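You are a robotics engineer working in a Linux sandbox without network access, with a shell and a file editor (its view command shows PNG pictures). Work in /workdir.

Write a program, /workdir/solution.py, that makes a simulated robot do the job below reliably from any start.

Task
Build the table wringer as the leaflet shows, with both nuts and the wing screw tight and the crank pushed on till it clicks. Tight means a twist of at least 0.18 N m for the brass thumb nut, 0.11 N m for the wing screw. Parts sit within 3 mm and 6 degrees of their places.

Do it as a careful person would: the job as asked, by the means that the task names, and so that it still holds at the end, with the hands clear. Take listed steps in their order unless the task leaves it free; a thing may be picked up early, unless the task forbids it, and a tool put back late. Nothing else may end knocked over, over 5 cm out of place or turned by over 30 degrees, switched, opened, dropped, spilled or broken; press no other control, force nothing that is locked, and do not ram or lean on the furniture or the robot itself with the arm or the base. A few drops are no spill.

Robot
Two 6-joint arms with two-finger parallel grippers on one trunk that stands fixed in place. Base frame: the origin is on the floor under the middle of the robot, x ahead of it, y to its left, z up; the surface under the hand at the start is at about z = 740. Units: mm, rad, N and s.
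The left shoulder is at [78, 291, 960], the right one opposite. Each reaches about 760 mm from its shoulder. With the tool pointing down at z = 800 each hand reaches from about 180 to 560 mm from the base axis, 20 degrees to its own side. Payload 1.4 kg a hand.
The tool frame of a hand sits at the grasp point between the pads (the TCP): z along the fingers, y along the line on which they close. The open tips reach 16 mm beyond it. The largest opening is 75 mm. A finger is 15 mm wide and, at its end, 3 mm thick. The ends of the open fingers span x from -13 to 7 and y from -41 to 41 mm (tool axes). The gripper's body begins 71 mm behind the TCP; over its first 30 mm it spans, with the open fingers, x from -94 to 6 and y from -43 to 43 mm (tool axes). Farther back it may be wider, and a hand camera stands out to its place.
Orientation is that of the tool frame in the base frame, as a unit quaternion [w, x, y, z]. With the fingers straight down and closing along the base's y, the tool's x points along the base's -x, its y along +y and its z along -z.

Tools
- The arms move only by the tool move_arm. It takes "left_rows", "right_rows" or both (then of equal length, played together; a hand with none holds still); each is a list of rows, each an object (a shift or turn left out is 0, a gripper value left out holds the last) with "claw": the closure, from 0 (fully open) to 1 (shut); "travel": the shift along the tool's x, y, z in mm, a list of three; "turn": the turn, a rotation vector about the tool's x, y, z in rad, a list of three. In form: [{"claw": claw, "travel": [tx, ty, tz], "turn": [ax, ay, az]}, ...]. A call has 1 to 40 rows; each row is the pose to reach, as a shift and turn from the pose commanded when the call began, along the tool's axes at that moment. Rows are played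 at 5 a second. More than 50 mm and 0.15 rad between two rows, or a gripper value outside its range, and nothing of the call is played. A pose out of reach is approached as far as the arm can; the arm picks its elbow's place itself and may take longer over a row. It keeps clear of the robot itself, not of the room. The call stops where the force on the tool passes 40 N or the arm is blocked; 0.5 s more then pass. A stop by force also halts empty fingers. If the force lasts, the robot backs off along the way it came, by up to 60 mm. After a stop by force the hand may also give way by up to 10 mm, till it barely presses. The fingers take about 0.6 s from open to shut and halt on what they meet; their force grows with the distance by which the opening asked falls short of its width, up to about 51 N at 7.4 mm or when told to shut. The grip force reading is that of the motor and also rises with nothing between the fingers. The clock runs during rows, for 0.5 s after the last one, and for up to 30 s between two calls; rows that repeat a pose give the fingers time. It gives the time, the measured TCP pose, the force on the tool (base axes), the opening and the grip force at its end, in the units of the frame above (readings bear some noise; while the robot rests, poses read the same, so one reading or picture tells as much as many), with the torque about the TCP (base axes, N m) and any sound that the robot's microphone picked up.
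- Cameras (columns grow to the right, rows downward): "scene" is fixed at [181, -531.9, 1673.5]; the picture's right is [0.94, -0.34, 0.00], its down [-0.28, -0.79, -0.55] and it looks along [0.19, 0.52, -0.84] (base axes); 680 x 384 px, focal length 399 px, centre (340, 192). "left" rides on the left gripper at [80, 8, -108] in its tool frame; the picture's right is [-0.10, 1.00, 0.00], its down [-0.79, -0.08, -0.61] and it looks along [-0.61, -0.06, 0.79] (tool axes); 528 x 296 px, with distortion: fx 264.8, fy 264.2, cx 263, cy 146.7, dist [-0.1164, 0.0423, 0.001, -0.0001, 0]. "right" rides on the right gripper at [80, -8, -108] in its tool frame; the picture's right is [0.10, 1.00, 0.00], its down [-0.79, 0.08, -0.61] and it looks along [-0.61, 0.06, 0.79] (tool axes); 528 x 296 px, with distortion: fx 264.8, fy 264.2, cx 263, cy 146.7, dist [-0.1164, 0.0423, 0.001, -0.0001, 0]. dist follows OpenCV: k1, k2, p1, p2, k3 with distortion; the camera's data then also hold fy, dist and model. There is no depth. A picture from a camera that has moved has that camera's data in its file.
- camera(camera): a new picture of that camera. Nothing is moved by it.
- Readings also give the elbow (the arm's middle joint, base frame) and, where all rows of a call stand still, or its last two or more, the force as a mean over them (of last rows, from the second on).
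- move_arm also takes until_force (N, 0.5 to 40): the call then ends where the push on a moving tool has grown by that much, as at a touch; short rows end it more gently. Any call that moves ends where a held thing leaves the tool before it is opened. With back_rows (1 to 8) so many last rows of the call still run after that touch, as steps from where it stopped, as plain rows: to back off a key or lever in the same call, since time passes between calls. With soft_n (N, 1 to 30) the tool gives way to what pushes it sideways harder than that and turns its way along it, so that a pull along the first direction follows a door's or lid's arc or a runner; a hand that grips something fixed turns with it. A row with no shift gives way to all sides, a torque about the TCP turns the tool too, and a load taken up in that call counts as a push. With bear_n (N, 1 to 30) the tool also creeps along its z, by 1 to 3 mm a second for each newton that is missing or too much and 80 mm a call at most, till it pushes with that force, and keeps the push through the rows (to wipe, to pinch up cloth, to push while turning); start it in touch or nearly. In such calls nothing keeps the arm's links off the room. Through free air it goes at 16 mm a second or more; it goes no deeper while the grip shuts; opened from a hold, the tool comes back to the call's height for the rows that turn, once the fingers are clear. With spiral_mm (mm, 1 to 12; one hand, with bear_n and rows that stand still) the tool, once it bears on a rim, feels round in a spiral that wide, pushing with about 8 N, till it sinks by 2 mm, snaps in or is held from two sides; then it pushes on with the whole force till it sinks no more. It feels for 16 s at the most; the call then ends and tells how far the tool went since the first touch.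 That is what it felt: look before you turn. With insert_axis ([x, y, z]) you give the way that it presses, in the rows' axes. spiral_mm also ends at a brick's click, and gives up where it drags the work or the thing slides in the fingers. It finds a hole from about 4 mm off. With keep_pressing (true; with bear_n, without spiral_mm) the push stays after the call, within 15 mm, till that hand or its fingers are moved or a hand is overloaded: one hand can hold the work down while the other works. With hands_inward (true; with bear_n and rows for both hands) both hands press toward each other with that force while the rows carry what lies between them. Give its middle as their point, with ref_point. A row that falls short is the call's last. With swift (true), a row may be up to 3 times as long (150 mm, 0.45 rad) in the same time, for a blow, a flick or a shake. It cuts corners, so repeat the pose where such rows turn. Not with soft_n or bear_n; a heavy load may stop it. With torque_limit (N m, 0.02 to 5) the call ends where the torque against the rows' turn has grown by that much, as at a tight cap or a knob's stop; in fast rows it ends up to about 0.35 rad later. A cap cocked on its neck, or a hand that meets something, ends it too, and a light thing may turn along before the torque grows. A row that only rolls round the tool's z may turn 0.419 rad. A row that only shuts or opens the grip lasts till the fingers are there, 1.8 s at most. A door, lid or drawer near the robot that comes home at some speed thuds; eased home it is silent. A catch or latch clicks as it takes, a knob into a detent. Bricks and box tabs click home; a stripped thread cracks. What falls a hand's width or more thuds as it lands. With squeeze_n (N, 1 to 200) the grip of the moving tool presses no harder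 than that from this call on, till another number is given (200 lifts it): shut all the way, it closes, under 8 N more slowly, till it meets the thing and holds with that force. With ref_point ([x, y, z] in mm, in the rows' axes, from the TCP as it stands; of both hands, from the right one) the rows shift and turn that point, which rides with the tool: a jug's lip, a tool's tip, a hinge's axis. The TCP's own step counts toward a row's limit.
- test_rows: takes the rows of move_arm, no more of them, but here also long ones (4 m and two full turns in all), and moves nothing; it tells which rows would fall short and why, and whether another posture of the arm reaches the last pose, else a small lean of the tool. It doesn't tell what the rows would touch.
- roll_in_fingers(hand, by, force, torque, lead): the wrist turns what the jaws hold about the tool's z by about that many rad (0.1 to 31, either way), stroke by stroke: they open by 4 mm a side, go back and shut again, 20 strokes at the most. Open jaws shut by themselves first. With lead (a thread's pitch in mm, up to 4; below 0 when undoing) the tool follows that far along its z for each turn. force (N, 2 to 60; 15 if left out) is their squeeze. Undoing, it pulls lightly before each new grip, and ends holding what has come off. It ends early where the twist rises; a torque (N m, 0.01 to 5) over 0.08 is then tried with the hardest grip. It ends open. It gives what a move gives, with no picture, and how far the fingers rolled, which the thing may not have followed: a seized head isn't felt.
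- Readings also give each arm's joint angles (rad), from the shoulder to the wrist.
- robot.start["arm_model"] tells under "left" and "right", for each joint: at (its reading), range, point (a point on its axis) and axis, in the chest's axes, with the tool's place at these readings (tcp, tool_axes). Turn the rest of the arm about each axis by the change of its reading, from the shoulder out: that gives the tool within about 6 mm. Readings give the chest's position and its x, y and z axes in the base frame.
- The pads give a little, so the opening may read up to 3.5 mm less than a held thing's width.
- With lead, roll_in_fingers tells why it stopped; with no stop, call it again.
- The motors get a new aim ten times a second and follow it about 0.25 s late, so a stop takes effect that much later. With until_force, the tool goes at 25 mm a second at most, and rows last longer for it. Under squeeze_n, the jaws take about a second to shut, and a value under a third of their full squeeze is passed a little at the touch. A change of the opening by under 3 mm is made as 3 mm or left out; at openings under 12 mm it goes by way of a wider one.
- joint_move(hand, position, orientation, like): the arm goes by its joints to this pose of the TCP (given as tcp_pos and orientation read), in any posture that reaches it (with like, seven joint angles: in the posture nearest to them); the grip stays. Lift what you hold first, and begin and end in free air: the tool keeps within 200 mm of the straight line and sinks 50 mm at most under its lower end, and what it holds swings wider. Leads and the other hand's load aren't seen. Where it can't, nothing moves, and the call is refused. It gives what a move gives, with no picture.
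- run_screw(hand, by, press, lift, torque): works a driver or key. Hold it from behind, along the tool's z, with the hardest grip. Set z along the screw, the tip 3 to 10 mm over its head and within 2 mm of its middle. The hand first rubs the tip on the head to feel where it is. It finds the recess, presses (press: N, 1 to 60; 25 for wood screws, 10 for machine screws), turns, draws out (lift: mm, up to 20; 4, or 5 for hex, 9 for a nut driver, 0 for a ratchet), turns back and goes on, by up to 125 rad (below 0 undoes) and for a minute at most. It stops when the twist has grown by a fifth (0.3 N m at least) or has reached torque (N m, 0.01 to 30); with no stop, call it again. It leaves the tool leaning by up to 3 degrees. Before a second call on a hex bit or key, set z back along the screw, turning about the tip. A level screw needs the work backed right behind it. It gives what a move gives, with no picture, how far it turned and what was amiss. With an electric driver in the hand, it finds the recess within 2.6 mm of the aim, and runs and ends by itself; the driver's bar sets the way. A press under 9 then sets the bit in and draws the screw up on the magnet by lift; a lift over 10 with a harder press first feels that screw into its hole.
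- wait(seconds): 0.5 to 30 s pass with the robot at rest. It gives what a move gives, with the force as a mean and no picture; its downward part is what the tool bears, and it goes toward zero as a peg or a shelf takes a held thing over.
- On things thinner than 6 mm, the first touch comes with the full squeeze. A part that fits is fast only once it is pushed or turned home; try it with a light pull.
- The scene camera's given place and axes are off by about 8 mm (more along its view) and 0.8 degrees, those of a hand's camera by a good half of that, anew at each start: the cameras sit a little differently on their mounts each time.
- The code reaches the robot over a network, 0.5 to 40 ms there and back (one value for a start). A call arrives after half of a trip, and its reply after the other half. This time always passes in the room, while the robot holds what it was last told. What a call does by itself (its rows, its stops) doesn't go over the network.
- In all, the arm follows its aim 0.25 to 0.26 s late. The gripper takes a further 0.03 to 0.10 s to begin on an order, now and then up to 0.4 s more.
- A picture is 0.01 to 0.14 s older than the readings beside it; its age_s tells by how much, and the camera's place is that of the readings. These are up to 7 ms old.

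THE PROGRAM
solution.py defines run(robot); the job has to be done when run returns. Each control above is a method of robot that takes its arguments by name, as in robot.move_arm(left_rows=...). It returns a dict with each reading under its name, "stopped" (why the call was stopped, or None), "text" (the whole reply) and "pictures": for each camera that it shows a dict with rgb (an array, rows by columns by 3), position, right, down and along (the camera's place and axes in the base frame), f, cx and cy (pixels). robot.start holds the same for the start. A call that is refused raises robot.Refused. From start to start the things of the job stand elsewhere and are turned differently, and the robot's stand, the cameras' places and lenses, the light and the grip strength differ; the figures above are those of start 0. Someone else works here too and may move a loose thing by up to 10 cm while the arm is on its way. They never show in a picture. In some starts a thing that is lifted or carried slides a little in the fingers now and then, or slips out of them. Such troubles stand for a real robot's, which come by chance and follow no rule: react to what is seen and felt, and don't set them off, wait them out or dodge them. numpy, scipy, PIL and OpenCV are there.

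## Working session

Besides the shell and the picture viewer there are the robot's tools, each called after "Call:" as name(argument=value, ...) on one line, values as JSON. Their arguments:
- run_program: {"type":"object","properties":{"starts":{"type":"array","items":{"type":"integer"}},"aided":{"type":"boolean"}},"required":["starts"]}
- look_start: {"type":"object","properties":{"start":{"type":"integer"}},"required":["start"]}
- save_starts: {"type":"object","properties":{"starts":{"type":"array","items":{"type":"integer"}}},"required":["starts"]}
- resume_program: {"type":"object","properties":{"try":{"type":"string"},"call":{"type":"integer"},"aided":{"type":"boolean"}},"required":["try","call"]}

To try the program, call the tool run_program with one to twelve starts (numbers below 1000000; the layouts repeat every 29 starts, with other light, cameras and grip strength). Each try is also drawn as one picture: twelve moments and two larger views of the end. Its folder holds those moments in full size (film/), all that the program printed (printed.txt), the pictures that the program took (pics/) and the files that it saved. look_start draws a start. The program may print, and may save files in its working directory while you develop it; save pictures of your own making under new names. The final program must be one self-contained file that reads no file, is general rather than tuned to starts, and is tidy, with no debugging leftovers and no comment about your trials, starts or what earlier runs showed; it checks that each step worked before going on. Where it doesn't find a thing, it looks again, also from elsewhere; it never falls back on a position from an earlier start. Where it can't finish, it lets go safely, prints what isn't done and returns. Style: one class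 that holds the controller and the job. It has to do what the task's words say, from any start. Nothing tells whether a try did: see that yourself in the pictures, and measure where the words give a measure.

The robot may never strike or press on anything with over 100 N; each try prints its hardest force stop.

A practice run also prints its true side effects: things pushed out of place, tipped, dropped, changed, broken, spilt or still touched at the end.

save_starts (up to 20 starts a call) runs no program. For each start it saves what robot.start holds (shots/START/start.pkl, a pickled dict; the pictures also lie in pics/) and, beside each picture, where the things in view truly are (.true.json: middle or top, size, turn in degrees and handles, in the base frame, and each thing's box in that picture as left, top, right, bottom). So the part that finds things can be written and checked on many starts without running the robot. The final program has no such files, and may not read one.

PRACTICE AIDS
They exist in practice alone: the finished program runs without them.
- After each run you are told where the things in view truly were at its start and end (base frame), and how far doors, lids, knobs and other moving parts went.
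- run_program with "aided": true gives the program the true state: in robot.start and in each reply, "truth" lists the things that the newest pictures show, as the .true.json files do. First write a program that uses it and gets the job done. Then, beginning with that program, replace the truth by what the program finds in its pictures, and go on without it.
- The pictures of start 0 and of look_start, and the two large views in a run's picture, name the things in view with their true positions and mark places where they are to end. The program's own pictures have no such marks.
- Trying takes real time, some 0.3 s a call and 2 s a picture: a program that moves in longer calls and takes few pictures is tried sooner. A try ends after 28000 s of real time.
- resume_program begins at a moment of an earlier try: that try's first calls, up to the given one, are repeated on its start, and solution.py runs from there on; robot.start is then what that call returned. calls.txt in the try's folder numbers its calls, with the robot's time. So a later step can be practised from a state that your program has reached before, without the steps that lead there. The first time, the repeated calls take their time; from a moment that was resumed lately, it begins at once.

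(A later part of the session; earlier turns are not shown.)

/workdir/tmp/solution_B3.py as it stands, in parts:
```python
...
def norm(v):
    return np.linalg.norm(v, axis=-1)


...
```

Call:
run_program(starts=[325,326,327,328,329,330,331,332,333,334])

```text
start 325: the program ran to its end; ended at 1993 s after 1101 calls; force stops 0; side effects: none; picture: runs/055_start325/film.png
truly, at the start (base frame, mm): wringer frame middle [402.0, 94.0, 849.0], turned 91.0 degrees; drip pan middle [243.0, 402.0, 750.0], turned -179.0 degrees; bronze bearing middle [298.0, 277.0, 751.0], turned 19.0 degrees; pressure block middle [284.0, -95.0, 753.0], turned 148.0 degrees; pressure block middle [334.0, -383.0, 753.0], turned 50.0 degrees; wooden roller middle [411.0, 412.0, 770.0], turned -9.0 degrees; top roller middle [494.0, 410.0, 770.0], turned 171.0 degrees; leaf spring middle [297.0, 109.0, 750.0], turned -95.0 degrees; top beam middle [231.0, 155.0, 750.0], turned -93.0 degrees; steel collar middle [218.0, -58.0, 746.0], turned 95.0 degrees; feed board middle [588.0, 8.0, 746.0], turned 78.0 degrees; cloth guide middle [500.0, -359.0, 751.0], turned -139.0 degrees; steel collar middle [355.0, -86.0, 746.0], turned -165.0 degrees; feed board middle [487.0, -201.0, 746.0], turned -89.0 degrees; cloth guide middle [424.0, -378.0, 751.0], turned -104.0 degrees; brass thumb nut middle [255.0, -380.0, 748.0], turned -27.0 degrees
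truly, at the end (base frame, mm): wringer frame middle [320.0, 90.0, 849.0], turned 56.0 degrees; drip pan middle [323.0, 94.0, 764.0], turned 56.0 degrees; pressure block middle [267.0, 11.0, 877.0], turned -124.0 degrees; bronze bearing middle [378.0, 177.0, 809.0], turned -125.0 degrees; pressure block middle [377.0, 177.0, 877.0], turned -124.0 degrees; wooden roller middle [328.0, 101.0, 820.0], turned 146.0 degrees; top roller middle [321.0, 93.0, 864.0], turned 146.0 degrees; leaf spring middle [322.0, 93.0, 895.0], turned 56.0 degrees; top beam middle [322.0, 94.0, 926.0], turned -123.0 degrees; feed board middle [370.0, 62.0, 834.0], turned 56.0 degrees; cloth guide middle [338.0, 13.0, 851.0], turned 97.0 degrees; feed board middle [274.0, 126.0, 834.0], turned -124.0 degrees; cloth guide middle [404.0, 113.0, 851.0], turned 133.0 degrees; brass thumb nut middle [253.0, 20.0, 952.0], turned -40.0 degrees; brass thumb nut middle [392.0, 169.0, 952.0], turned 30.0 degrees; wing screw middle [322.0, 94.0, 937.0], turned -153.0 degrees
  311 s  The pan is in its place.
  382 s  The bearing is in its place.
  430 s  The bearing is in its place.
  502 s  The wooden roller is in its place.
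  563 s  The top roller is in its place.
  657 s  The block is in its place.
  699 s  The block is in its place.
  747 s  The spring is in its place.
  798 s  The beam is in its place.
  844 s  The collar is in its place.
  884 s  The collar is in its place.
 1120 s  The nut is in its place.
 1358 s  The nut is in its place.
 1673 s  The screw is in its place.
 1720 s  The board is in its place.
 1784 s  The board is in its place.
 1818 s  The guide is in its place.
 1857 s  The guide is in its place.
 1967 s  The crank is in its place.
 1988 s  The crank hangs 3.1 degrees from straight down.
 1988 s  The wringer is built.

start 326: the program ran to its end; ended at 2083 s after 1189 calls; force stops 0; side effects: none; picture: runs/055_start326/film.png
truly, at the start (base frame, mm): wringer frame middle [465.0, 65.0, 849.0], turned -68.0 degrees; drip pan middle [318.0, 445.0, 750.0], turned -88.0 degrees; bronze bearing middle [250.0, 306.0, 751.0], turned -148.0 degrees; pressure block middle [261.0, -222.0, 753.0], turned -66.0 degrees; bronze bearing middle [243.0, 167.0, 751.0], turned -76.0 degrees; pressure block middle [286.0, 238.0, 753.0], turned -2.0 degrees; wooden roller middle [434.0, 364.0, 770.0], turned 0.0 degrees; top roller middle [516.0, 374.0, 770.0], turned -180.0 degrees; leaf spring middle [276.0, 2.0, 750.0], turned -89.0 degrees; top beam middle [201.0, -37.0, 750.0], turned -93.0 degrees; steel collar middle [491.0, -321.0, 746.0], turned 152.0 degrees; feed board middle [380.0, -196.0, 746.0], turned -106.0 degrees; cloth guide middle [623.0, -133.0, 751.0], turned -52.0 degrees; steel collar middle [201.0, -193.0, 746.0], turned -10.0 degrees; feed board middle [488.0, -208.0, 746.0], turned -82.0 degrees; cloth guide middle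 [635.0, -230.0, 751.0], turned 28.0 degrees
truly, at the end (base frame, mm): wringer frame middle [370.0, 94.0, 849.0], turned -133.0 degrees; drip pan middle [367.0, 91.0, 764.0], turned 46.0 degrees; bronze bearing middle [297.0, 18.0, 809.0], turned -133.0 degrees; pressure block middle [299.0, 18.0, 877.0], turned -133.0 degrees; wooden roller middle [360.0, 85.0, 820.0], turned 137.0 degrees; top roller middle [368.0, 92.0, 864.0], turned 137.0 degrees; leaf spring middle [368.0, 92.0, 895.0], turned -134.0 degrees; top beam middle [367.0, 91.0, 926.0], turned -134.0 degrees; steel collar middle [286.0, 30.0, 938.0], turned 50.0 degrees; feed board middle [409.0, 51.0, 834.0], turned -133.0 degrees; feed board middle [324.0, 130.0, 834.0], turned -134.0 degrees; brass thumb nut middle [286.0, 29.0, 952.0], turned 142.0 degrees; crank middle [260.0, -20.0, 790.0], turned 136.0 degrees; screw stand middle [355.0, -325.0, 759.0], turned -90.0 degrees; roller rest middle [475.0, 374.0, 747.0], turned -90.0 degrees
  350 s  The pan is in its place.
  393 s  Setback: the bearing is not where it was.
  439 s  The bearing is in its place.
  512 s  The bearing is in its place.
  586 s  The wooden roller is in its place.
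  647 s  The top roller is in its place.
  696 s  The block is in its place.
  771 s  The block is in its place.
  814 s  The spring is in its place.
  834 s  Setback: the beam slipped in the fingers.
  882 s  The beam is in its place.
  928 s  The collar is in its place.
  974 s  The collar is in its place.
 1206 s  The nut is in its place.
 1472 s  The nut is in its place.
 1762 s  The screw is in its place.
 1799 s  The board is in its place.
 1841 s  The board is in its place.
 1906 s  The guide is in its place.
 1980 s  The guide is in its place.
 2042 s  The crank is in its place.
 2075 s  The crank hangs 0.7 degrees from straight down.
 2075 s  The wringer is built.

start 327: the program ran to its end; ended at 2746 s after 1598 calls; force stops 0; side effects: none; picture: runs/055_start327/film.png
truly, at the start (base frame, mm): wringer frame middle [570.0, 263.0, 849.0], turned 98.0 degrees; drip pan middle [329.0, 612.0, 750.0], turned 84.0 degrees; bronze bearing middle [277.0, 335.0, 751.0], turned -21.0 degrees; pressure block middle [441.0, 133.0, 753.0], turned -21.0 degrees; bronze bearing middle [258.0, 278.0, 751.0], turned -148.0 degrees; pressure block middle [401.0, 288.0, 753.0], turned 154.0 degrees; wooden roller middle [481.0, 576.0, 770.0], turned -17.0 degrees; top roller middle [563.0, 562.0, 770.0], turned 163.0 degrees; leaf spring middle [349.0, 204.0, 750.0], turned -92.0 degrees; top beam middle [296.0, 105.0, 750.0], turned -91.0 degrees; steel collar middle [483.0, -173.0, 746.0], turned 168.0 degrees; feed board middle [486.0, 9.0, 746.0], turned -102.0 degrees; cloth guide middle [393.0, -192.0, 751.0], turned 175.0 degrees; steel collar middle [326.0, -49.0, 746.0], turned -108.0 degrees; feed board middle [583.0, -24.0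, 746.0], turned 101.0 degrees; cloth guide middle [346.0, -189.0, 751.0], turned -128.0 degrees
truly, at the end (base frame, mm): wringer frame middle [357.0, 206.0, 849.0], turned -125.0 degrees; drip pan middle [354.0, 201.0, 764.0], turned -126.0 degrees; wooden roller middle [349.0, 196.0, 820.0], turned 144.0 degrees; top beam middle [353.0, 202.0, 926.0], turned -125.0 degrees; cloth guide middle [272.0, 186.0, 851.0], turned 91.0 degrees; feed board middle [307.0, 235.0, 834.0], turned -125.0 degrees; brass thumb nut middle [425.0, 274.0, 952.0], turned 36.0 degrees; crank middle [263.0, 77.0, 788.0], turned 98.0 degrees; roller rest middle [523.0, 574.0, 747.0], turned -107.0 degrees
  509 s  The pan is in its place.
  554 s  The bearing is in its place.
  631 s  The bearing is in its place.
  700 s  The wooden roller is in its place.
  759 s  The top roller is in its place.
  796 s  The block is in its place.
  863 s  The block is in its place.
  946 s  Setback: the spring does not sit in its place.
 1008 s  Setback: the spring does not sit in its place.
 1053 s  The spring is in its place.
 1122 s  The beam is in its place.
 1152 s  The collar is in its place.
 1220 s  The collar is in its place.
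 1439 s  The nut is in its place.
 1675 s  The nut is in its place.
 1972 s  Setback: the screw does not get tight.
 2017 s  The screw is in its place.
 2050 s  The board is in its place.
 2114 s  The board is in its place.
 2194 s  The guide is in its place.
 2252 s  The guide is in its place.
 2382 s  Setback: the crank does not click home.
 2422 s  Setback: the crank does not click home.
 2461 s  Setback: the crank does not click home.
 2501 s  Setback: the crank does not click home.
 2540 s  Setback: the crank does not click home.
 2579 s  Setback: the crank does not click home.
 2618 s  Setback: the crank does not click home.
 2659 s  Setback: the crank does not click home.
 2698 s  Setback: the crank does not click home.
 2738 s  Setback: the crank does not click home.
 2738 s  Stopped, as the crank does not click home. Not done: crank.

start 328: the program ran to its end; ended at 2302 s after 1301 calls; force stops 0; side effects: none; picture: runs/055_start328/film.png
truly, at the start (base frame, mm): wringer frame middle [516.0, 275.0, 849.0], turned 175.0 degrees; drip pan middle [342.0, 596.0, 750.0], turned -89.0 degrees; bronze bearing middle [286.0, 463.0, 751.0], turned -97.0 degrees; pressure block middle [353.0, 63.0, 753.0], turned -45.0 degrees; bronze bearing middle [640.0, 442.0, 751.0], turned -82.0 degrees; pressure block middle [558.0, 145.0, 753.0], turned -118.0 degrees; wooden roller middle [480.0, 604.0, 770.0], turned 3.0 degrees; top roller middle [562.0, 617.0, 770.0], turned -177.0 degrees; leaf spring middle [346.0, 314.0, 750.0], turned -88.0 degrees; top beam middle [250.0, 312.0, 750.0], turned -92.0 degrees; steel collar middle [295.0, 155.0, 746.0], turned 139.0 degrees; feed board middle [460.0, 6.0, 746.0], turned -95.0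 degrees; cloth guide middle [558.0, -153.0, 751.0], turned 161.0 degrees; steel collar middle [639.0, 46.0, 746.0], turned 59.0 degrees; feed board middle [277.0, 38.0, 746.0], turned -90.0 degrees; cloth guide middle [490.0, -139.0, 751.0], turned 153.0 degrees
truly, at the end (base frame, mm): wringer frame middle [326.0, 114.0, 849.0], turned 46.0 degrees; drip pan middle [327.0, 117.0, 764.0], turned -133.0 degrees; bronze bearing middle [399.0, 191.0, 809.0], turned -133.0 degrees; pressure block middle [260.0, 45.0, 877.0], turned 46.0 degrees; pressure block middle [398.0, 190.0, 877.0], turned 46.0 degrees; wooden roller middle [335.0, 124.0, 820.0], turned -44.0 degrees; top roller middle [329.0, 117.0, 864.0], turned 137.0 degrees; leaf spring middle [329.0, 119.0, 895.0], turned -134.0 degrees; top beam middle [329.0, 119.0, 926.0], turned -134.0 degrees; steel collar middle [410.0, 179.0, 938.0], turned 24.0 degrees; feed board middle [371.0, 78.0, 834.0], turned -134.0 degrees; cloth guide middle [330.0, 35.0, 851.0], turned 23.0 degrees; feed board middle [288.0, 157.0, 834.0], turned -134.0 degrees; cloth guide middle [413.0, 122.0, 851.0], turned -12.0 degrees; brass thumb nut middle [410.0, 179.0, 952.0], turned 150.0 degrees; brass thumb nut middle [249.0, 57.0, 952.0], turned 8.0 degrees
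  536 s  The pan is in its place.
  613 s  The bearing is in its place.
  695 s  The bearing is in its place.
  776 s  The wooden roller is in its place.
  841 s  The top roller is in its place.
  915 s  The block is in its place.
  960 s  The block is in its place.
 1000 s  The spring is in its place.
 1036 s  The beam is in its place.
 1067 s  The collar is in its place.
 1124 s  The collar is in its place.
 1368 s  The nut is in its place.
 1589 s  The nut is in its place.
 1936 s  The screw is in its place.
 1996 s  The board is in its place.
 2035 s  The board is in its place.
 2097 s  The guide is in its place.
 2140 s  The guide is in its place.
 2197 s  Setback: the crank has slid in the fingers.
 2275 s  The crank is in its place.
 2297 s  The crank hangs 0.4 degrees from straight down.
 2297 s  The wringer is built.

start 329: the program ran to its end; ended at 2133 s after 1201 calls; force stops 0; side effects: none; picture: runs/055_start329/film.png
truly, at the start (base frame, mm): wringer frame middle [435.0, 138.0, 849.0], turned -89.0 degrees; drip pan middle [260.0, 482.0, 750.0], turned -70.0 degrees; bronze bearing middle [630.0, 473.0, 751.0], turned 144.0 degrees; pressure block middle [277.0, 14.0, 753.0], turned 36.0 degrees; bronze bearing middle [402.0, 307.0, 751.0], turned -4.0 degrees; pressure block middle [413.0, -329.0, 753.0], turned -54.0 degrees; wooden roller middle [412.0, 487.0, 770.0], turned -6.0 degrees; top roller middle [495.0, 489.0, 770.0], turned 174.0 degrees; leaf spring middle [331.0, 48.0, 750.0], turned -90.0 degrees; top beam middle [221.0, 203.0, 750.0], turned 83.0 degrees; steel collar middle [238.0, -47.0, 746.0], turned 111.0 degrees; feed board middle [561.0, 121.0, 746.0], turned -94.0 degrees; cloth guide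 middle [362.0, -151.0, 751.0], turned -53.0 degrees; steel collar middle [416.0, -235.0, 746.0], turned -180.0 degrees; feed board middle [474.0, -116.0, 746.0], turned -110.0 degrees; cloth guide middle [553.0, -302.0, 751.0], turned 59.0 degrees
truly, at the end (base frame, mm): wringer frame middle [339.0, 131.0, 849.0], turned -128.0 degrees; drip pan middle [338.0, 127.0, 764.0], turned 51.0 degrees; bronze bearing middle [274.0, 49.0, 809.0], turned 52.0 degrees; pressure block middle [275.0, 49.0, 876.0], turned 52.0 degrees; wooden roller middle [331.0, 121.0, 820.0], turned 141.0 degrees; top roller middle [337.0, 129.0, 864.0], turned -38.0 degrees; leaf spring middle [338.0, 128.0, 895.0], turned 52.0 degrees; top beam middle [335.0, 127.0, 926.0], turned -128.0 degrees; steel collar middle [261.0, 60.0, 938.0], turned -45.0 degrees; feed board middle [291.0, 163.0, 834.0], turned -128.0 degrees; cloth guide middle [254.0, 116.0, 851.0], turned 119.0 degrees; feed board middle [381.0, 91.0, 834.0], turned -128.0 degrees; brass thumb nut middle [261.0, 59.0, 952.0], turned 97.0 degrees; crank middle [240.0, 8.0, 790.0], turned 141.0 degrees; roller rest middle [454.0, 493.0, 747.0], turned -96.0 degrees; screw stand middle [355.0, -225.0, 759.0], turned -90.0 degrees
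  105 s  Setback: the spring is not where it was.
  429 s  The pan is in its place.
  497 s  The bearing is in its place.
  558 s  The bearing is in its place.
  631 s  The wooden roller is in its place.
  690 s  The top roller is in its place.
  766 s  The block is in its place.
  810 s  The block is in its place.
  888 s  The spring is in its place.
  972 s  The beam is in its place.
 1016 s  The collar is in its place.
 1077 s  The collar is in its place.
 1300 s  The nut is in its place.
 1521 s  The nut is in its place.
 1829 s  The screw is in its place.
 1864 s  The board is in its place.
 1907 s  The board is in its place.
 1950 s  The guide is in its place.
 2022 s  The guide is in its place.
 2080 s  The crank is in its place.
 2126 s  The crank hangs 1.3 degrees from straight down.
 2126 s  The wringer is built.

start 330: the program ran to its end; ended at 2113 s after 1076 calls; force stops 0; side effects: none; picture: runs/055_start330/film.png
truly, at the start (base frame, mm): wringer frame middle [574.0, 25.0, 849.0], turned 84.0 degrees; drip pan middle [376.0, 358.0, 750.0], turned -86.0 degrees; bronze bearing middle [457.0, 90.0, 751.0], turned -34.0 degrees; pressure block middle [455.0, -94.0, 753.0], turned -88.0 degrees; bronze bearing middle [349.0, 209.0, 751.0], turned 53.0 degrees; pressure block middle [347.0, -486.0, 753.0], turned 83.0 degrees; wooden roller middle [526.0, 330.0, 770.0], turned 27.0 degrees; top roller middle [594.0, 376.0, 770.0], turned -153.0 degrees; leaf spring middle [370.0, 16.0, 750.0], turned -89.0 degrees; top beam middle [294.0, -62.0, 750.0], turned -95.0 degrees; steel collar middle [248.0, -226.0, 746.0], turned -166.0 degrees; feed board middle [470.0, -265.0, 746.0], turned -88.0 degrees; cloth guide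 middle [369.0, -156.0, 751.0], turned -173.0 degrees; steel collar middle [424.0, -147.0, 746.0], turned -66.0 degrees; feed board middle [718.0, -423.0, 746.0], turned -83.0 degrees; cloth guide middle [631.0, -159.0, 751.0], turned 38.0 degrees
truly, at the end (base frame, mm): wringer frame middle [380.0, 40.0, 849.0], turned 55.0 degrees; drip pan middle [382.0, 44.0, 764.0], turned -125.0 degrees; bronze bearing middle [440.0, 126.0, 809.0], turned 55.0 degrees; pressure block middle [441.0, 126.0, 877.0], turned 55.0 degrees; pressure block middle [326.0, -37.0, 877.0], turned -125.0 degrees; wooden roller middle [388.0, 53.0, 820.0], turned 145.0 degrees; top roller middle [383.0, 43.0, 864.0], turned 145.0 degrees; leaf spring middle [384.0, 46.0, 895.0], turned -125.0 degrees; top beam middle [383.0, 45.0, 926.0], turned -125.0 degrees; steel collar middle [454.0, 117.0, 938.0], turned 8.0 degrees; feed board middle [470.0, -265.0, 746.0], turned -88.0 degrees; cloth guide middle [369.0, -156.0, 751.0], turned -173.0 degrees; feed board middle [718.0, -423.0, 746.0], turned -83.0 degrees; cloth guide middle [631.0, -159.0, 751.0], turned 38.0 degrees; brass thumb nut middle [454.0, 117.0, 952.0], turned 76.0 degrees; brass thumb nut middle [311.0, -28.0, 953.0], turned 131.0 degrees
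  388 s  The pan is in its place.
  425 s  The bearing is in its place.
  517 s  The bearing is in its place.
  595 s  The wooden roller is in its place.
  656 s  The top roller is in its place.
  748 s  The block is in its place.
  792 s  The block is in its place.
  874 s  The spring is in its place.
  918 s  The beam is in its place.
  965 s  The collar is in its place.
 1004 s  The collar is in its place.
 1269 s  The nut is in its place.
 1286 s  Setback: the nut slipped in the fingers.
 1319 s  Setback: the nut slipped in the fingers.
 1636 s  Setback: the nut does not get tight.
 1723 s  Setback: the nut does not get tight.
 1810 s  Setback: the nut does not get tight.
 1882 s  Setback: the nut does not get tight.
 1907 s  Setback: the nut does not get tight.
 1963 s  Setback: the nut does not get tight.
 2035 s  Setback: the nut does not get tight.
 2107 s  Setback: the nut does not get tight.
 2107 s  Stopped, as the nut does not get tight. Not done: nut, screw, board, board, guide, guide, crank.

start 331: the program ran to its end; ended at 2528 s after 1442 calls; force stops 0; side effects: none; picture: runs/055_start331/film.png
truly, at the start (base frame, mm): wringer frame middle [573.0, -86.0, 849.0], turned -97.0 degrees; drip pan middle [402.0, 400.0, 750.0], turned 106.0 degrees; bronze bearing middle [436.0, 250.0, 751.0], turned 74.0 degrees; pressure block middle [384.0, -258.0, 753.0], turned 84.0 degrees; bronze bearing middle [369.0, 243.0, 751.0], turned -60.0 degrees; pressure block middle [406.0, -175.0, 753.0], turned -41.0 degrees; wooden roller middle [561.0, 220.0, 770.0], turned -18.0 degrees; top roller middle [642.0, 204.0, 770.0], turned 162.0 degrees; leaf spring middle [464.0, -76.0, 750.0], turned -88.0 degrees; top beam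 middle [391.0, -14.0, 750.0], turned -89.0 degrees; steel collar middle [450.0, 87.0, 746.0], turned 13.0 degrees; feed board middle [570.0, -315.0, 746.0], turned -88.0 degrees; cloth guide middle [677.0, -257.0, 751.0], turned -67.0 degrees; steel collar middle [715.0, -137.0, 746.0], turned -166.0 degrees; feed board middle [713.0, -418.0, 746.0], turned 25.0 degrees; cloth guide middle [632.0, -585.0, 751.0], turned 154.0 degrees
truly, at the end (base frame, mm): wringer frame middle [423.0, -169.0, 849.0], turned -132.0 degrees; drip pan middle [420.0, -173.0, 764.0], turned 48.0 degrees; bronze bearing middle [352.0, -248.0, 809.0], turned -132.0 degrees; pressure block middle [353.0, -247.0, 876.0], turned 48.0 degrees; wooden roller middle [415.0, -180.0, 820.0], turned 138.0 degrees; top roller middle [419.0, -172.0, 864.0], turned -42.0 degrees; leaf spring middle [421.0, -173.0, 895.0], turned 48.0 degrees; top beam middle [420.0, -172.0, 926.0], turned 48.0 degrees; steel collar middle [341.0, -236.0, 938.0], turned -15.0 degrees; feed board middle [462.0, -212.0, 834.0], turned 48.0 degrees; steel collar middle [499.0, -109.0, 938.0], turned -149.0 degrees; feed board middle [376.0, -135.0, 834.0], turned 48.0 degrees; brass thumb nut middle [499.0, -110.0, 952.0], turned -2.0 degrees; brass thumb nut middle [340.0, -236.0, 952.0], turned 177.0 degrees; wing screw middle [420.0, -172.0, 937.0], turned 50.0 degrees; crank middle [319.0, -288.0, 790.0], turned -42.0 degrees
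  618 s  The pan is in its place.
  695 s  The bearing is in its place.
  775 s  The bearing is in its place.
  857 s  The wooden roller is in its place.
  922 s  The top roller is in its place.
  970 s  The block is in its place.
 1099 s  The block is in its place.
 1178 s  The spring is in its place.
 1250 s  The beam is in its place.
 1286 s  The collar is in its place.
 1354 s  The collar is in its place.
 1572 s  The nut is in its place.
 1820 s  The nut is in its place.
 2174 s  The screw is in its place.
 2207 s  The board is in its place.
 2244 s  Setback: the board slipped in the fingers.
 2291 s  The board is in its place.
 2359 s  The guide is in its place.
 2436 s  The guide is in its place.
 2494 s  The crank is in its place.
 2524 s  The crank hangs 3.3 degrees from straight down.
 2524 s  The wringer is built.

start 332: the program ran to its end; ended at 2240 s after 1259 calls; force stops 0; side effects: none; picture: runs/055_start332/film.png
truly, at the start (base frame, mm): wringer frame middle [617.0, 158.0, 849.0], turned 76.0 degrees; drip pan middle [403.0, 494.0, 750.0], turned -88.0 degrees; bronze bearing middle [453.0, 338.0, 751.0], turned -101.0 degrees; pressure block middle [456.0, 189.0, 753.0], turned -55.0 degrees; bronze bearing middle [300.0, 413.0, 751.0], turned 57.0 degrees; pressure block middle [292.0, -58.0, 753.0], turned -121.0 degrees; wooden roller middle [535.0, 457.0, 770.0], turned -5.0 degrees; top roller middle [618.0, 460.0, 770.0], turned 175.0 degrees; leaf spring middle [381.0, 97.0, 750.0], turned -91.0 degrees; top beam middle [316.0, 146.0, 750.0], turned -86.0 degrees; steel collar middle [299.0, -141.0, 746.0], turned -134.0 degrees; feed board middle [394.0, -348.0, 746.0], turned -178.0 degrees; cloth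 guide middle [465.0, -52.0, 751.0], turned -2.0 degrees; steel collar middle [683.0, -69.0, 746.0], turned -104.0 degrees; feed board middle [612.0, -147.0, 746.0], turned -99.0 degrees; cloth guide middle [435.0, 95.0, 751.0], turned -16.0 degrees
truly, at the end (base frame, mm): wringer frame middle [433.0, 146.0, 849.0], turned -150.0 degrees; drip pan middle [428.0, 142.0, 764.0], turned -150.0 degrees; pressure block middle [342.0, 94.0, 876.0], turned -150.0 degrees; bronze bearing middle [342.0, 93.0, 809.0], turned 30.0 degrees; wooden roller middle [421.0, 140.0, 820.0], turned 120.0 degrees; top roller middle [430.0, 144.0, 864.0], turned -60.0 degrees; leaf spring middle [435.0, 147.0, 897.0], turned 30.0 degrees; top beam middle [429.0, 144.0, 926.0], turned -150.0 degrees; feed board middle [458.0, 93.0, 834.0], turned -150.0 degrees; feed board middle [400.0, 194.0, 834.0], turned -150.0 degrees; brass thumb nut middle [523.0, 180.0, 952.0], turned -51.0 degrees; brass thumb nut middle [334.0, 107.0, 952.0], turned -19.0 degrees; wing screw middle [429.0, 144.0, 937.0], turned 3.0 degrees; crank middle [296.0, 67.0, 790.0], turned -60.0 degrees
  542 s  The pan is in its place.
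  581 s  The bearing is in its place.
  622 s  The bearing is in its place.
  690 s  The wooden roller is in its place.
  746 s  The top roller is in its place.
  783 s  The block is in its place.
  841 s  The block is in its place.
  922 s  The spring is in its place.
  998 s  The beam is in its place.
 1045 s  The collar is in its place.
 1118 s  The collar is in its place.
 1343 s  The nut is in its place.
 1621 s  The nut is in its place.
 1868 s  The screw is in its place.
 1887 s  Setback: the board slipped in the fingers.
 1938 s  The board is in its place.
 2011 s  The board is in its place.
 2043 s  The guide is in its place.
 2095 s  The guide is in its place.
 2112 s  Setback: the crank is not where it was.
 2188 s  The crank is in its place.
 2210 s  The crank hangs 8 degrees askew.
 2231 s  The crank hangs 2.0 degrees from straight down.
 2231 s  The wringer is built.

start 333: the program ran to its end; ended at 2425 s after 1333 calls; force stops 1, the hardest at 40 N; side effects: none; picture: runs/055_start333/film.png
truly, at the start (base frame, mm): wringer frame middle [464.0, 67.0, 849.0], turned -90.0 degrees; drip pan middle [371.0, 363.0, 750.0], turned -88.0 degrees; bronze bearing middle [600.0, 62.0, 751.0], turned -122.0 degrees; pressure block middle [650.0, -177.0, 753.0], turned 168.0 degrees; bronze bearing middle [592.0, 236.0, 751.0], turned 112.0 degrees; pressure block middle [500.0, -322.0, 753.0], turned 167.0 degrees; wooden roller middle [475.0, 389.0, 770.0], turned 3.0 degrees; top roller middle [557.0, 402.0, 770.0], turned -177.0 degrees; leaf spring middle [343.0, -48.0, 750.0], turned 93.0 degrees; top beam middle [285.0, 124.0, 750.0], turned 90.0 degrees; steel collar middle [306.0, -222.0, 746.0], turned -74.0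 degrees; feed board middle [466.0, -170.0, 746.0], turned -96.0 degrees; cloth guide middle [709.0, -266.0, 751.0], turned 124.0 degrees; steel collar middle [367.0, -385.0, 746.0], turned -67.0 degrees; feed board middle [548.0, -201.0, 746.0], turned -92.0 degrees; cloth guide middle [603.0, -362.0, 751.0], turned 6.0 degrees
truly, at the end (base frame, mm): wringer frame middle [342.0, 61.0, 849.0], turned -126.0 degrees; top beam middle [339.0, 57.0, 926.0], turned -126.0 degrees; steel collar middle [412.0, 128.0, 938.0], turned -43.0 degrees; brass thumb nut middle [412.0, 128.0, 952.0], turned -133.0 degrees; screw stand middle [407.0, -325.0, 759.0], turned -90.0 degrees; roller rest middle [517.0, 400.0, 747.0], turned -87.0 degrees
  325 s  The pan is in its place.
  408 s  The bearing is in its place.
  480 s  The bearing is in its place.
  557 s  The wooden roller is in its place.
  706 s  The top roller is in its place.
  860 s  Setback: the block does not sit in its place.
  899 s  The block is in its place.
 1068 s  The block is in its place.
 1179 s  The spring is in its place.
 1224 s  The beam is in its place.
 1261 s  The collar is in its place.
 1324 s  The collar is in its place.
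 1556 s  The nut is in its place.
 1822 s  The nut is in its place.
 1839 s  Setback: the grip on the screw missed.
 2127 s  The screw is in its place.
 2162 s  The board is in its place.
 2200 s  The board is in its place.
 2246 s  The guide is in its place.
 2328 s  The guide is in its place.
 2389 s  The crank is in its place.
 2419 s  The crank hangs 2.2 degrees from straight down.
 2419 s  The wringer is built.

start 334: the program ran to its end; ended at 2231 s after 1224 calls; force stops 0; side effects: none; picture: runs/055_start334/film.png
truly, at the start (base frame, mm): wringer frame middle [516.0, 183.0, 849.0], turned -22.0 degrees; drip pan middle [352.0, 534.0, 750.0], turned 91.0 degrees; bronze bearing middle [250.0, 474.0, 751.0], turned 149.0 degrees; pressure block middle [576.0, -267.0, 753.0], turned 112.0 degrees; bronze bearing middle [361.0, 350.0, 751.0], turned -103.0 degrees; pressure block middle [514.0, -8.0, 753.0], turned 10.0 degrees; wooden roller middle [535.0, 462.0, 770.0], turned 23.0 degrees; top roller middle [606.0, 503.0, 770.0], turned -157.0 degrees; leaf spring middle [354.0, 174.0, 750.0], turned -90.0 degrees; top beam middle [261.0, 270.0, 750.0], turned 106.0 degrees; steel collar middle [575.0, -210.0, 746.0], turned 132.0 degrees; feed board middle [486.0, -149.0, 746.0], turned -89.0 degrees; cloth guide middle [296.0, -313.0, 751.0], turned 43.0 degrees; steel collar middle [302.0, -34.0, 746.0], turned -95.0 degrees; feed board middle [675.0, -119.0, 746.0], turned 151.0 degrees; cloth guide middle [432.0, -328.0, 751.0], turned -42.0 degrees
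truly, at the end (base frame, mm): wringer frame middle [451.0, 191.0, 849.0], turned -145.0 degrees; drip pan middle [448.0, 187.0, 764.0], turned 35.0 degrees; bronze bearing middle [530.0, 246.0, 809.0], turned 35.0 degrees; pressure block middle [530.0, 245.0, 876.0], turned -145.0 degrees; bronze bearing middle [365.0, 130.0, 809.0], turned -145.0 degrees; pressure block middle [366.0, 131.0, 876.0], turned -145.0 degrees; wooden roller middle [440.0, 183.0, 820.0], turned -55.0 degrees; top roller middle [449.0, 189.0, 864.0], turned -55.0 degrees; leaf spring middle [448.0, 189.0, 895.0], turned 35.0 degrees; top beam middle [448.0, 187.0, 926.0], turned 35.0 degrees; steel collar middle [539.0, 232.0, 938.0], turned -71.0 degrees; feed board middle [481.0, 140.0, 834.0], turned -145.0 degrees; cloth guide middle [464.0, 270.0, 851.0], turned 115.0 degrees; feed board middle [414.0, 235.0, 834.0], turned 35.0 degrees; cloth guide middle [365.0, 201.0, 851.0], turned 32.0 degrees; brass thumb nut middle [539.0, 232.0, 952.0], turned -71.0 degrees
  138 s  Setback: the beam is not where it was.
  475 s  The pan is in its place.
  527 s  The bearing is in its place.
  592 s  The bearing is in its place.
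  661 s  The wooden roller is in its place.
  718 s  The top roller is in its place.
  754 s  The block is in its place.
  832 s  The block is in its place.
  915 s  The spring is in its place.
  996 s  The beam is in its place.
 1026 s  The collar is in its place.
 1094 s  The collar is in its place.
 1313 s  The nut is in its place.
 1566 s  The nut is in its place.
 1872 s  The screw is in its place.
 1910 s  The board is in its place.
 1988 s  The board is in its place.
 2057 s  The guide is in its place.
 2126 s  The guide is in its place.
 2199 s  The crank is in its place.
 2223 s  The crank hangs 1.4 degrees from straight down.
 2223 s  The wringer is built.
```

```bash
cd /workdir; ls runs/055_start327/film runs/055_start327/pics | tail -30; grep -n "" runs/055_start327/calls.txt | tail -60 | cut -c1-260
```

```text
776_left.json
776_left.png
779_left.json
779_left.png
783_left.json
783_left.png
794_left.json
794_left.png
797_left.json
797_left.png
824_left.json
824_left.png
856_left.json
856_left.png
888_left.json
888_left.png
894_left.json
894_left.png
897_left.json
897_left.png
901_left.json
901_left.png
912_left.json
912_left.png
915_left.json
915_left.png
942_left.json
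942_left.png
974_left.json
974_left.png
1539:1539 2666.5 s move_arm
1540:1540 2667.7 s move_arm
1541:1541 2668.8 s move_arm
1542:1542 2669.9 s move_arm
1543:1543 2671.3 s move_arm
1544:1544 2672.6 s move_arm
1545:1545 2673.7 s move_arm
1546:1546 2675.1 s move_arm
1547:1547 2676.4 s move_arm
1548:1548 2677.7 s move_arm
1549:1549 2679.1 s move_arm
1550:1550 2680.4 s move_arm
1551:1551 2681.7 s move_arm
1552:1552 2683.1 s move_arm
1553:1553 2684.4 s move_arm
1554:1554 2685.7 s move_arm
1555:1555 2686.8 s move_arm
1556:1556 2688.0 s move_arm
1557:1557 2689.3 s move_arm
1558:1558 2690.4 s move_arm
1559:1559 2691.6 s move_arm
1560:1560 2692.7 s move_arm
1561:1561 2693.8 s move_arm
1562:1562 2695.4 s move_arm
1563:1563 2697.7 s move_arm
1564:1564 2697.7 s camera
1565:1565 2700.2 s move_arm
1566:1566 2700.2 s camera
1567:1567 2701.5 s move_arm
1568:1568 2702.6 s move_arm
1569:1569 2703.8 s move_arm
1570:1570 2704.9 s move_arm
1571:1571 2706.0 s move_arm
1572:1572 2707.2 s move_arm
1573:1573 2708.3 s move_arm
1574:1574 2709.6 s move_arm
1575:1575 2710.9 s move_arm
1576:1576 2712.3 s move_arm
1577:1577 2713.6 s move_arm
1578:1578 2714.9 s move_arm
1579:1579 2716.3 s move_arm
1580:1580 2717.6 s move_arm
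1581:1581 2718.9 s move_arm
1582:1582 2720.3 s move_arm
1583:1583 2721.6 s move_arm
1584:1584 2722.9 s move_arm
1585:1585 2724.3 s move_arm
1586:1586 2725.6 s move_arm
1587:1587 2726.9 s move_arm
1588:1588 2728.3 s move_arm
1589:1589 2729.4 s move_arm
1590:1590 2730.5 s move_arm
1591:1591 2731.7 s move_arm
1592:1592 2732.8 s move_arm
1593:1593 2733.9 s move_arm
1594:1594 2735.3 s move_arm
1595:1595 2737.6 s move_arm
1596:1596 2737.6 s camera
1597:1597 2739.1 s move_arm
1598:1598 2746.4 s move_arm
```

View /workdir/runs/055_start327/film.png

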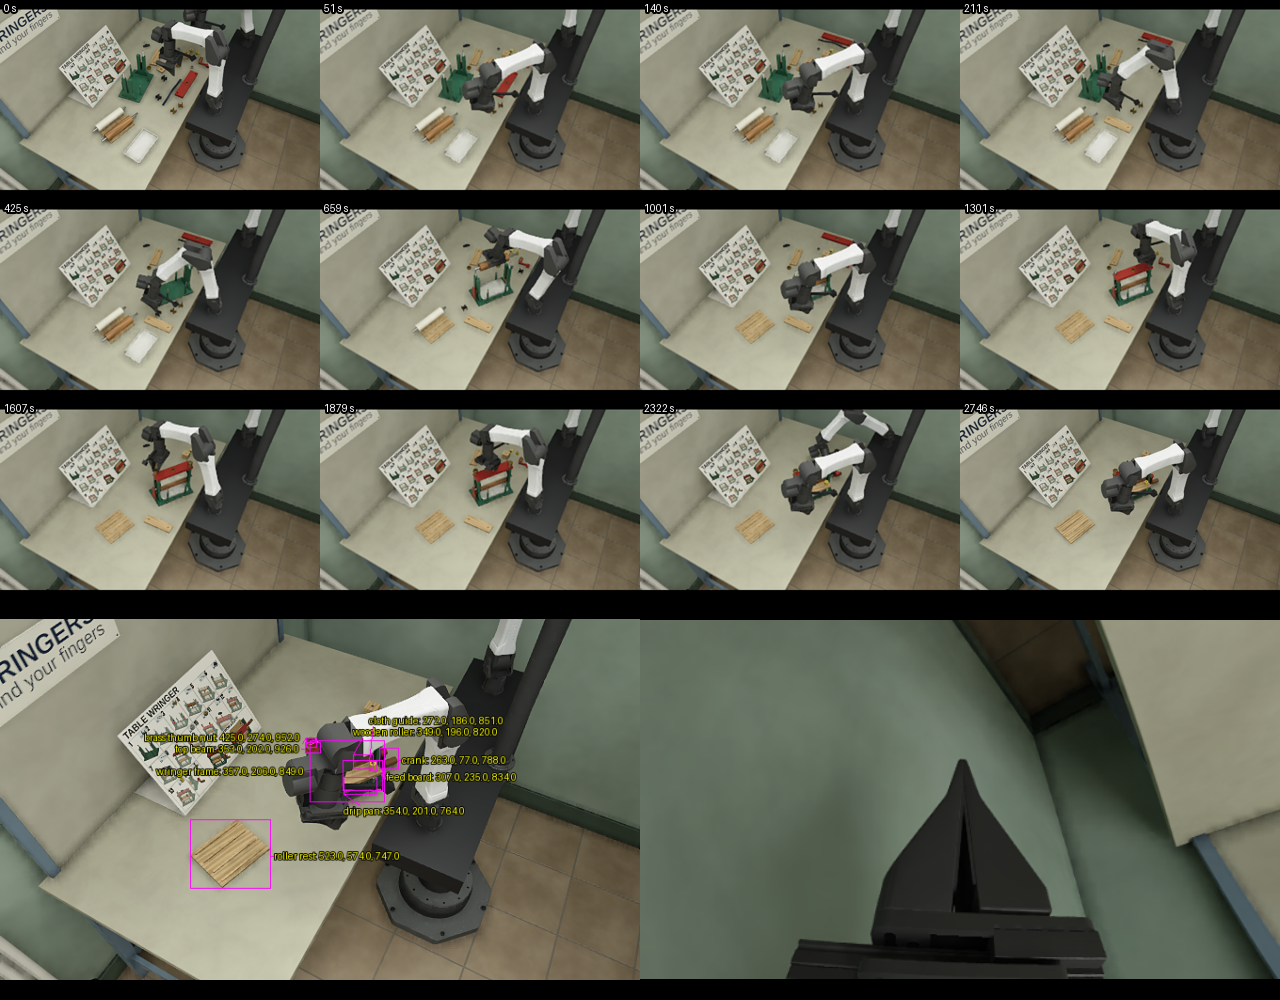

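View /workdir/runs/055_start330/film.png

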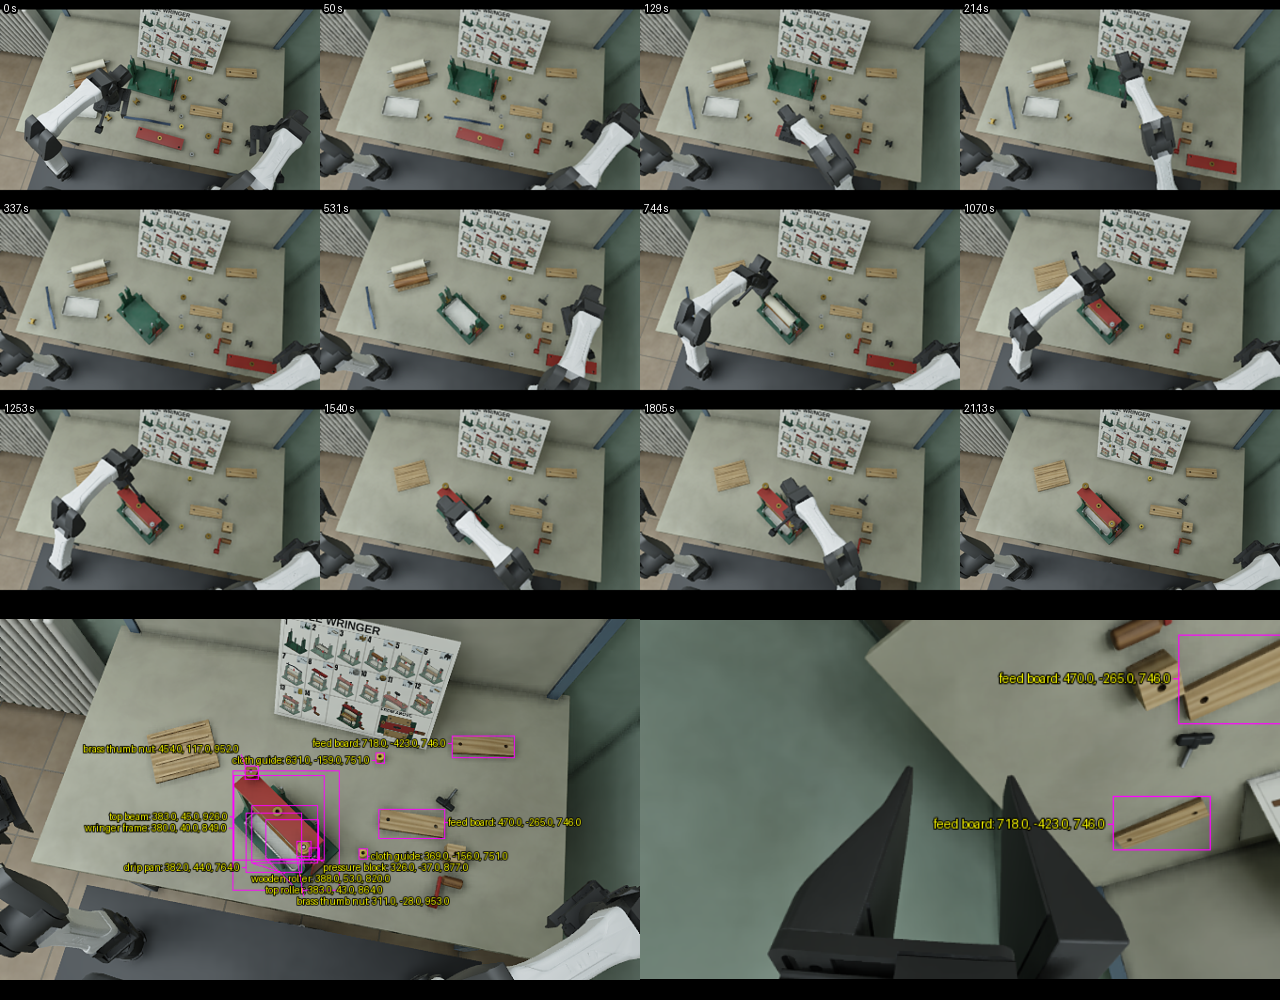

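```bash
cd /workdir; cmp solution.py tmp/solution_B3.py && echo "solution.py = tested build"; cat > /tmp/chk.py <<'E'
import numpy as np
P={'pan':[(0,0,764)],'top':[(0,0,864)],'wood':[(10.7,0,820)],'spring':[(0,0,895)],'beam':[(0,0,926)],'screw':[(0,0,937)],'collar':[(100,-16.5,938),(-100,16.5,938)],'nut':[(100,-16.5,952),(-100,16.5,952)],'board':[(0,57.6,834),(0,-57.6,834)],'guide':[(60,-57.6,851),(-60,-57.6,851)],'block':[(100,0,876.5),(-100,0,876.5)],'bearing':[(100,0,809),(-100,0,809)],'crank':[(153,0,790)]}
D={325:((320,90,56),'pan 323 94 764,block 267 11 877,bearing 378 177 809,block 377 177 877,wood 328 101 820,top 321 93 864,spring 322 93 895,beam 322 94 926,board 370 62 834,guide 338 13 851,board 274 126 834,guide 404 113 851,nut 253 20 952,nut 392 169 952,screw 322 94 937'),
326:((370,94,-133),'pan 367 91 764,bearing 297 18 809,block 299 18 877,wood 360 85 820,top 368 92 864,spring 368 92 895,beam 367 91 926,collar 286 30 938,board 409 51 834,board 324 130 834,nut 286 29 952,crank 260 -20 790'),
328:((326,114,46),'pan 327 117 764,bearing 399 191 809,block 260 45 877,block 398 190 877,wood 335 124 820,top 329 117 864,spring 329 119 895,beam 329 119 926,collar 410 179 938,board 371 78 834,guide 330 35 851,board 288 157 834,guide 413 122 851,nut 410 179 952,nut 249 57 952'),
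329:((339,131,-128),'pan 338 127 764,bearing 274 49 809,block 275 49 876,wood 331 121 820,top 337 129 864,spring 338 128 895,beam 335 127 926,collar 261 60 938,board 291 163 834,guide 254 116 851,board 381 91 834,nut 261 59 952,crank 240 8 790'),
331:((423,-169,-132),'pan 420 -173 764,bearing 352 -248 809,block 353 -247 876,wood 415 -180 820,top 419 -172 864,spring 421 -173 895,beam 420 -172 926,collar 341 -236 938,board 462 -212 834,collar 499 -109 938,board 376 -135 834,nut 499 -110 952,nut 340 -236 952,screw 420 -172 937,crank 319 -288 790'),
332:((433,146,-150),'pan 428 142 764,block 342 94 876,bearing 342 93 809,wood 421 140 820,top 430 144 864,spring 435 147 897,beam 429 144 926,board 458 93 834,board 400 194 834,nut 523 180 952,nut 334 107 952,screw 429 144 937,crank 296 67 790'),
333:((342,61,-126),'beam 339 57 926,collar 412 128 938,nut 412 128 952'),
334:((451,191,-145),'pan 448 187 764,bearing 530 246 809,block 530 245 876,bearing 365 130 809,block 366 131 876,wood 440 183 820,top 449 189 864,spring 448 189 895,beam 448 187 926,collar 539 232 938,board 481 140 834,guide 464 270 851,board 414 235 834,guide 365 201 851,nut 539 232 952')}
for s,((x,y,a),t) in D.items():
    a=np.radians(a); R=np.array([[np.cos(a),-np.sin(a),0],[np.sin(a),np.cos(a),0],[0,0,1]]); o=np.array([x,y,0])+4.8*R[:,0]; r=[]
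    for e in t.split(','):
        k,*v=e.split(); p=(np.array(v,float)-o)@R; r.append((round(min(np.linalg.norm(p-q) for q in P[k]),1),k))
    print(s,len(r),'parts listed; worst:',[(float(d),k) for d,k in sorted(r)[::-1][:3]])
E
python3 /tmp/chk.py; python3 - <<'E'
import cv2,glob,numpy as np
rows=[]
for s in (325,326,328,329,331,332,333,334,327,330):
    fs=sorted((f for f in glob.glob(f'/workdir/runs/055_start{s}/pics/*.png') if 'scene' not in f),key=lambda f:int(f.split('/')[-1].split('_')[0]))
    im=cv2.imread(fs[-1]); cv2.putText(im,str(s),(5,22),0,.8,(0,255,255),2); rows.append(im)
fs=sorted((f for f in glob.glob('/workdir/runs/055_start333/pics/*.png') if 'scene' not in f),key=lambda f:int(f.split('/')[-1].split('_')[0]))
for f in (fs[-4],fs[-7]):
    im=cv2.imread(f); cv2.putText(im,'333',(5,22),0,.8,(0,255,255),2); rows.append(im)
cv2.imwrite('/workdir/tmp/b3_end.png',np.vstack([np.hstack(rows[i:i+3]) for i in range(0,12,3)]))
E
```

```text
solution.py = tested build
325 15 parts listed; worst: [(2.0, 'wood'), (1.9, 'top'), (1.7, 'block')]
326 12 parts listed; worst: [(2.8, 'crank'), (2.4, 'wood'), (2.0, 'top')]
328 15 parts listed; worst: [(2.4, 'pan'), (2.1, 'wood'), (1.6, 'spring')]
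329 13 parts listed; worst: [(2.7, 'wood'), (2.3, 'crank'), (2.1, 'spring')]
331 15 parts listed; worst: [(2.4, 'wood'), (2.4, 'crank'), (1.4, 'board')]
332 13 parts listed; worst: [(7.3, 'spring'), (2.3, 'wood'), (1.8, 'pan')]
333 3 parts listed; worst: [(0.8, 'nut'), (0.8, 'collar'), (0.2, 'beam')]
334 15 parts listed; worst: [(2.1, 'top'), (1.9, 'wood'), (1.6, 'pan')]
```

View /workdir/tmp/b3_end.png

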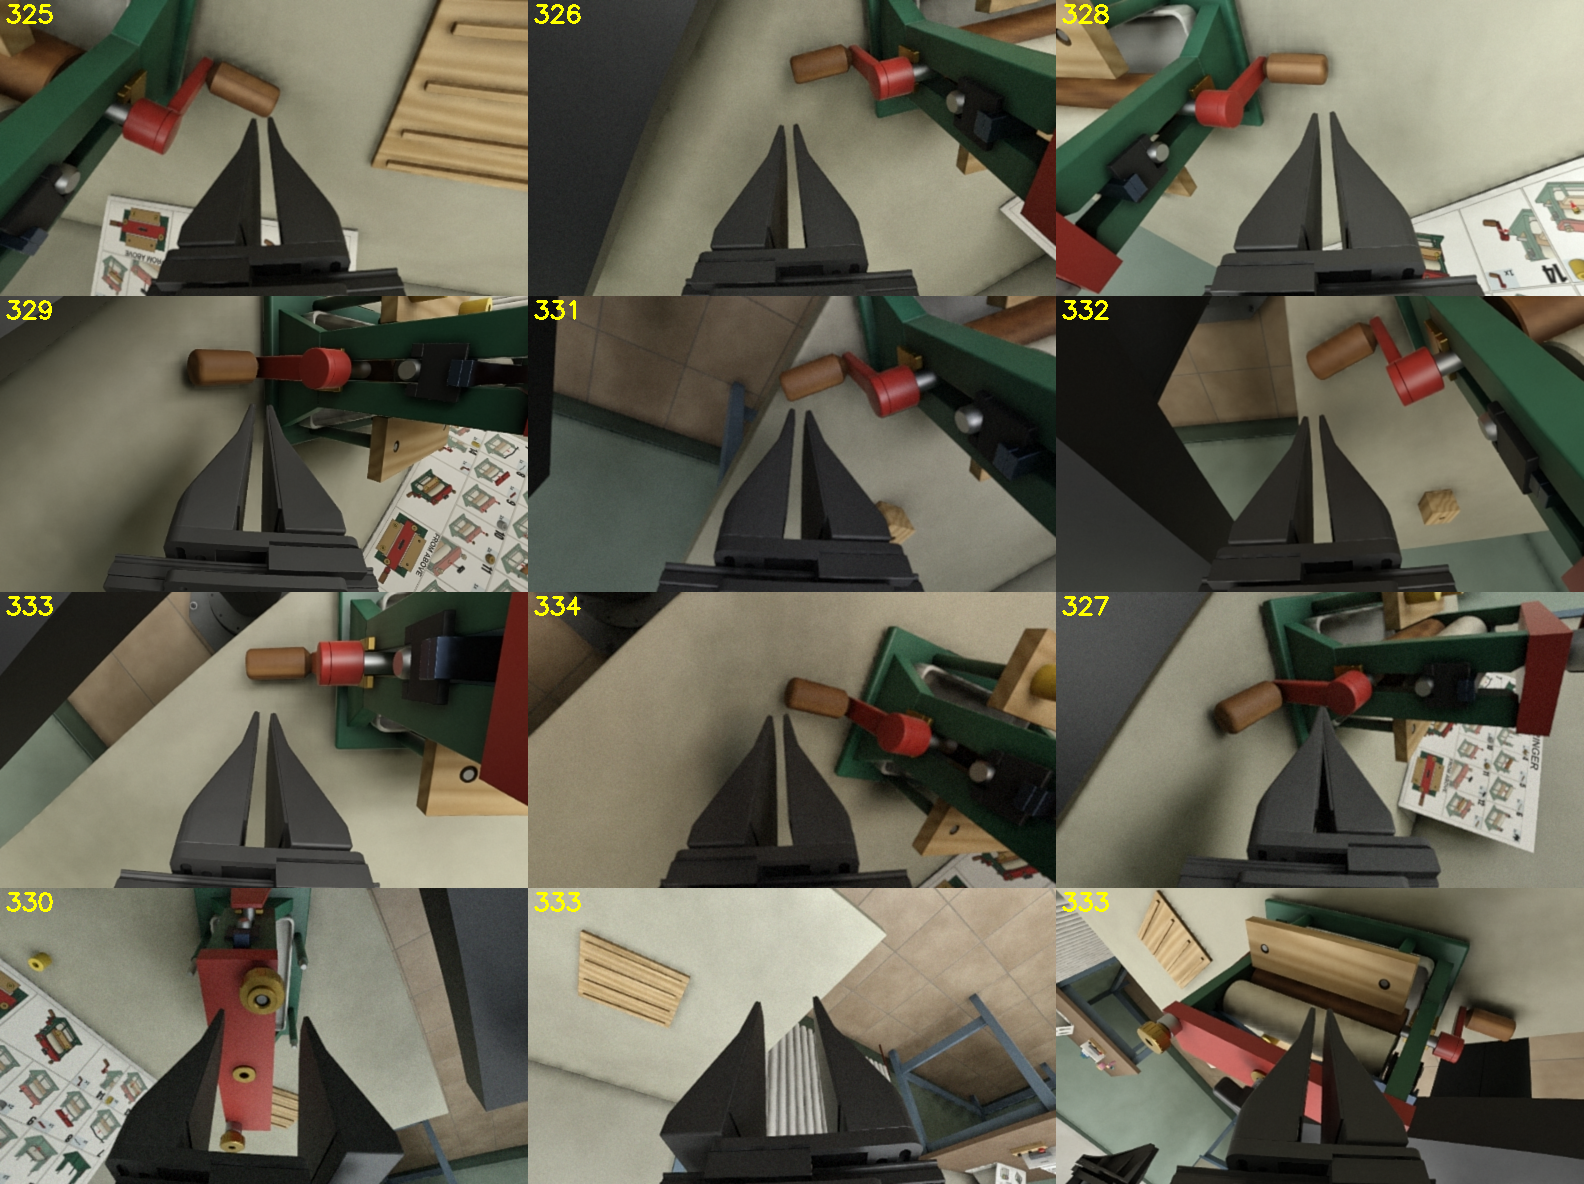

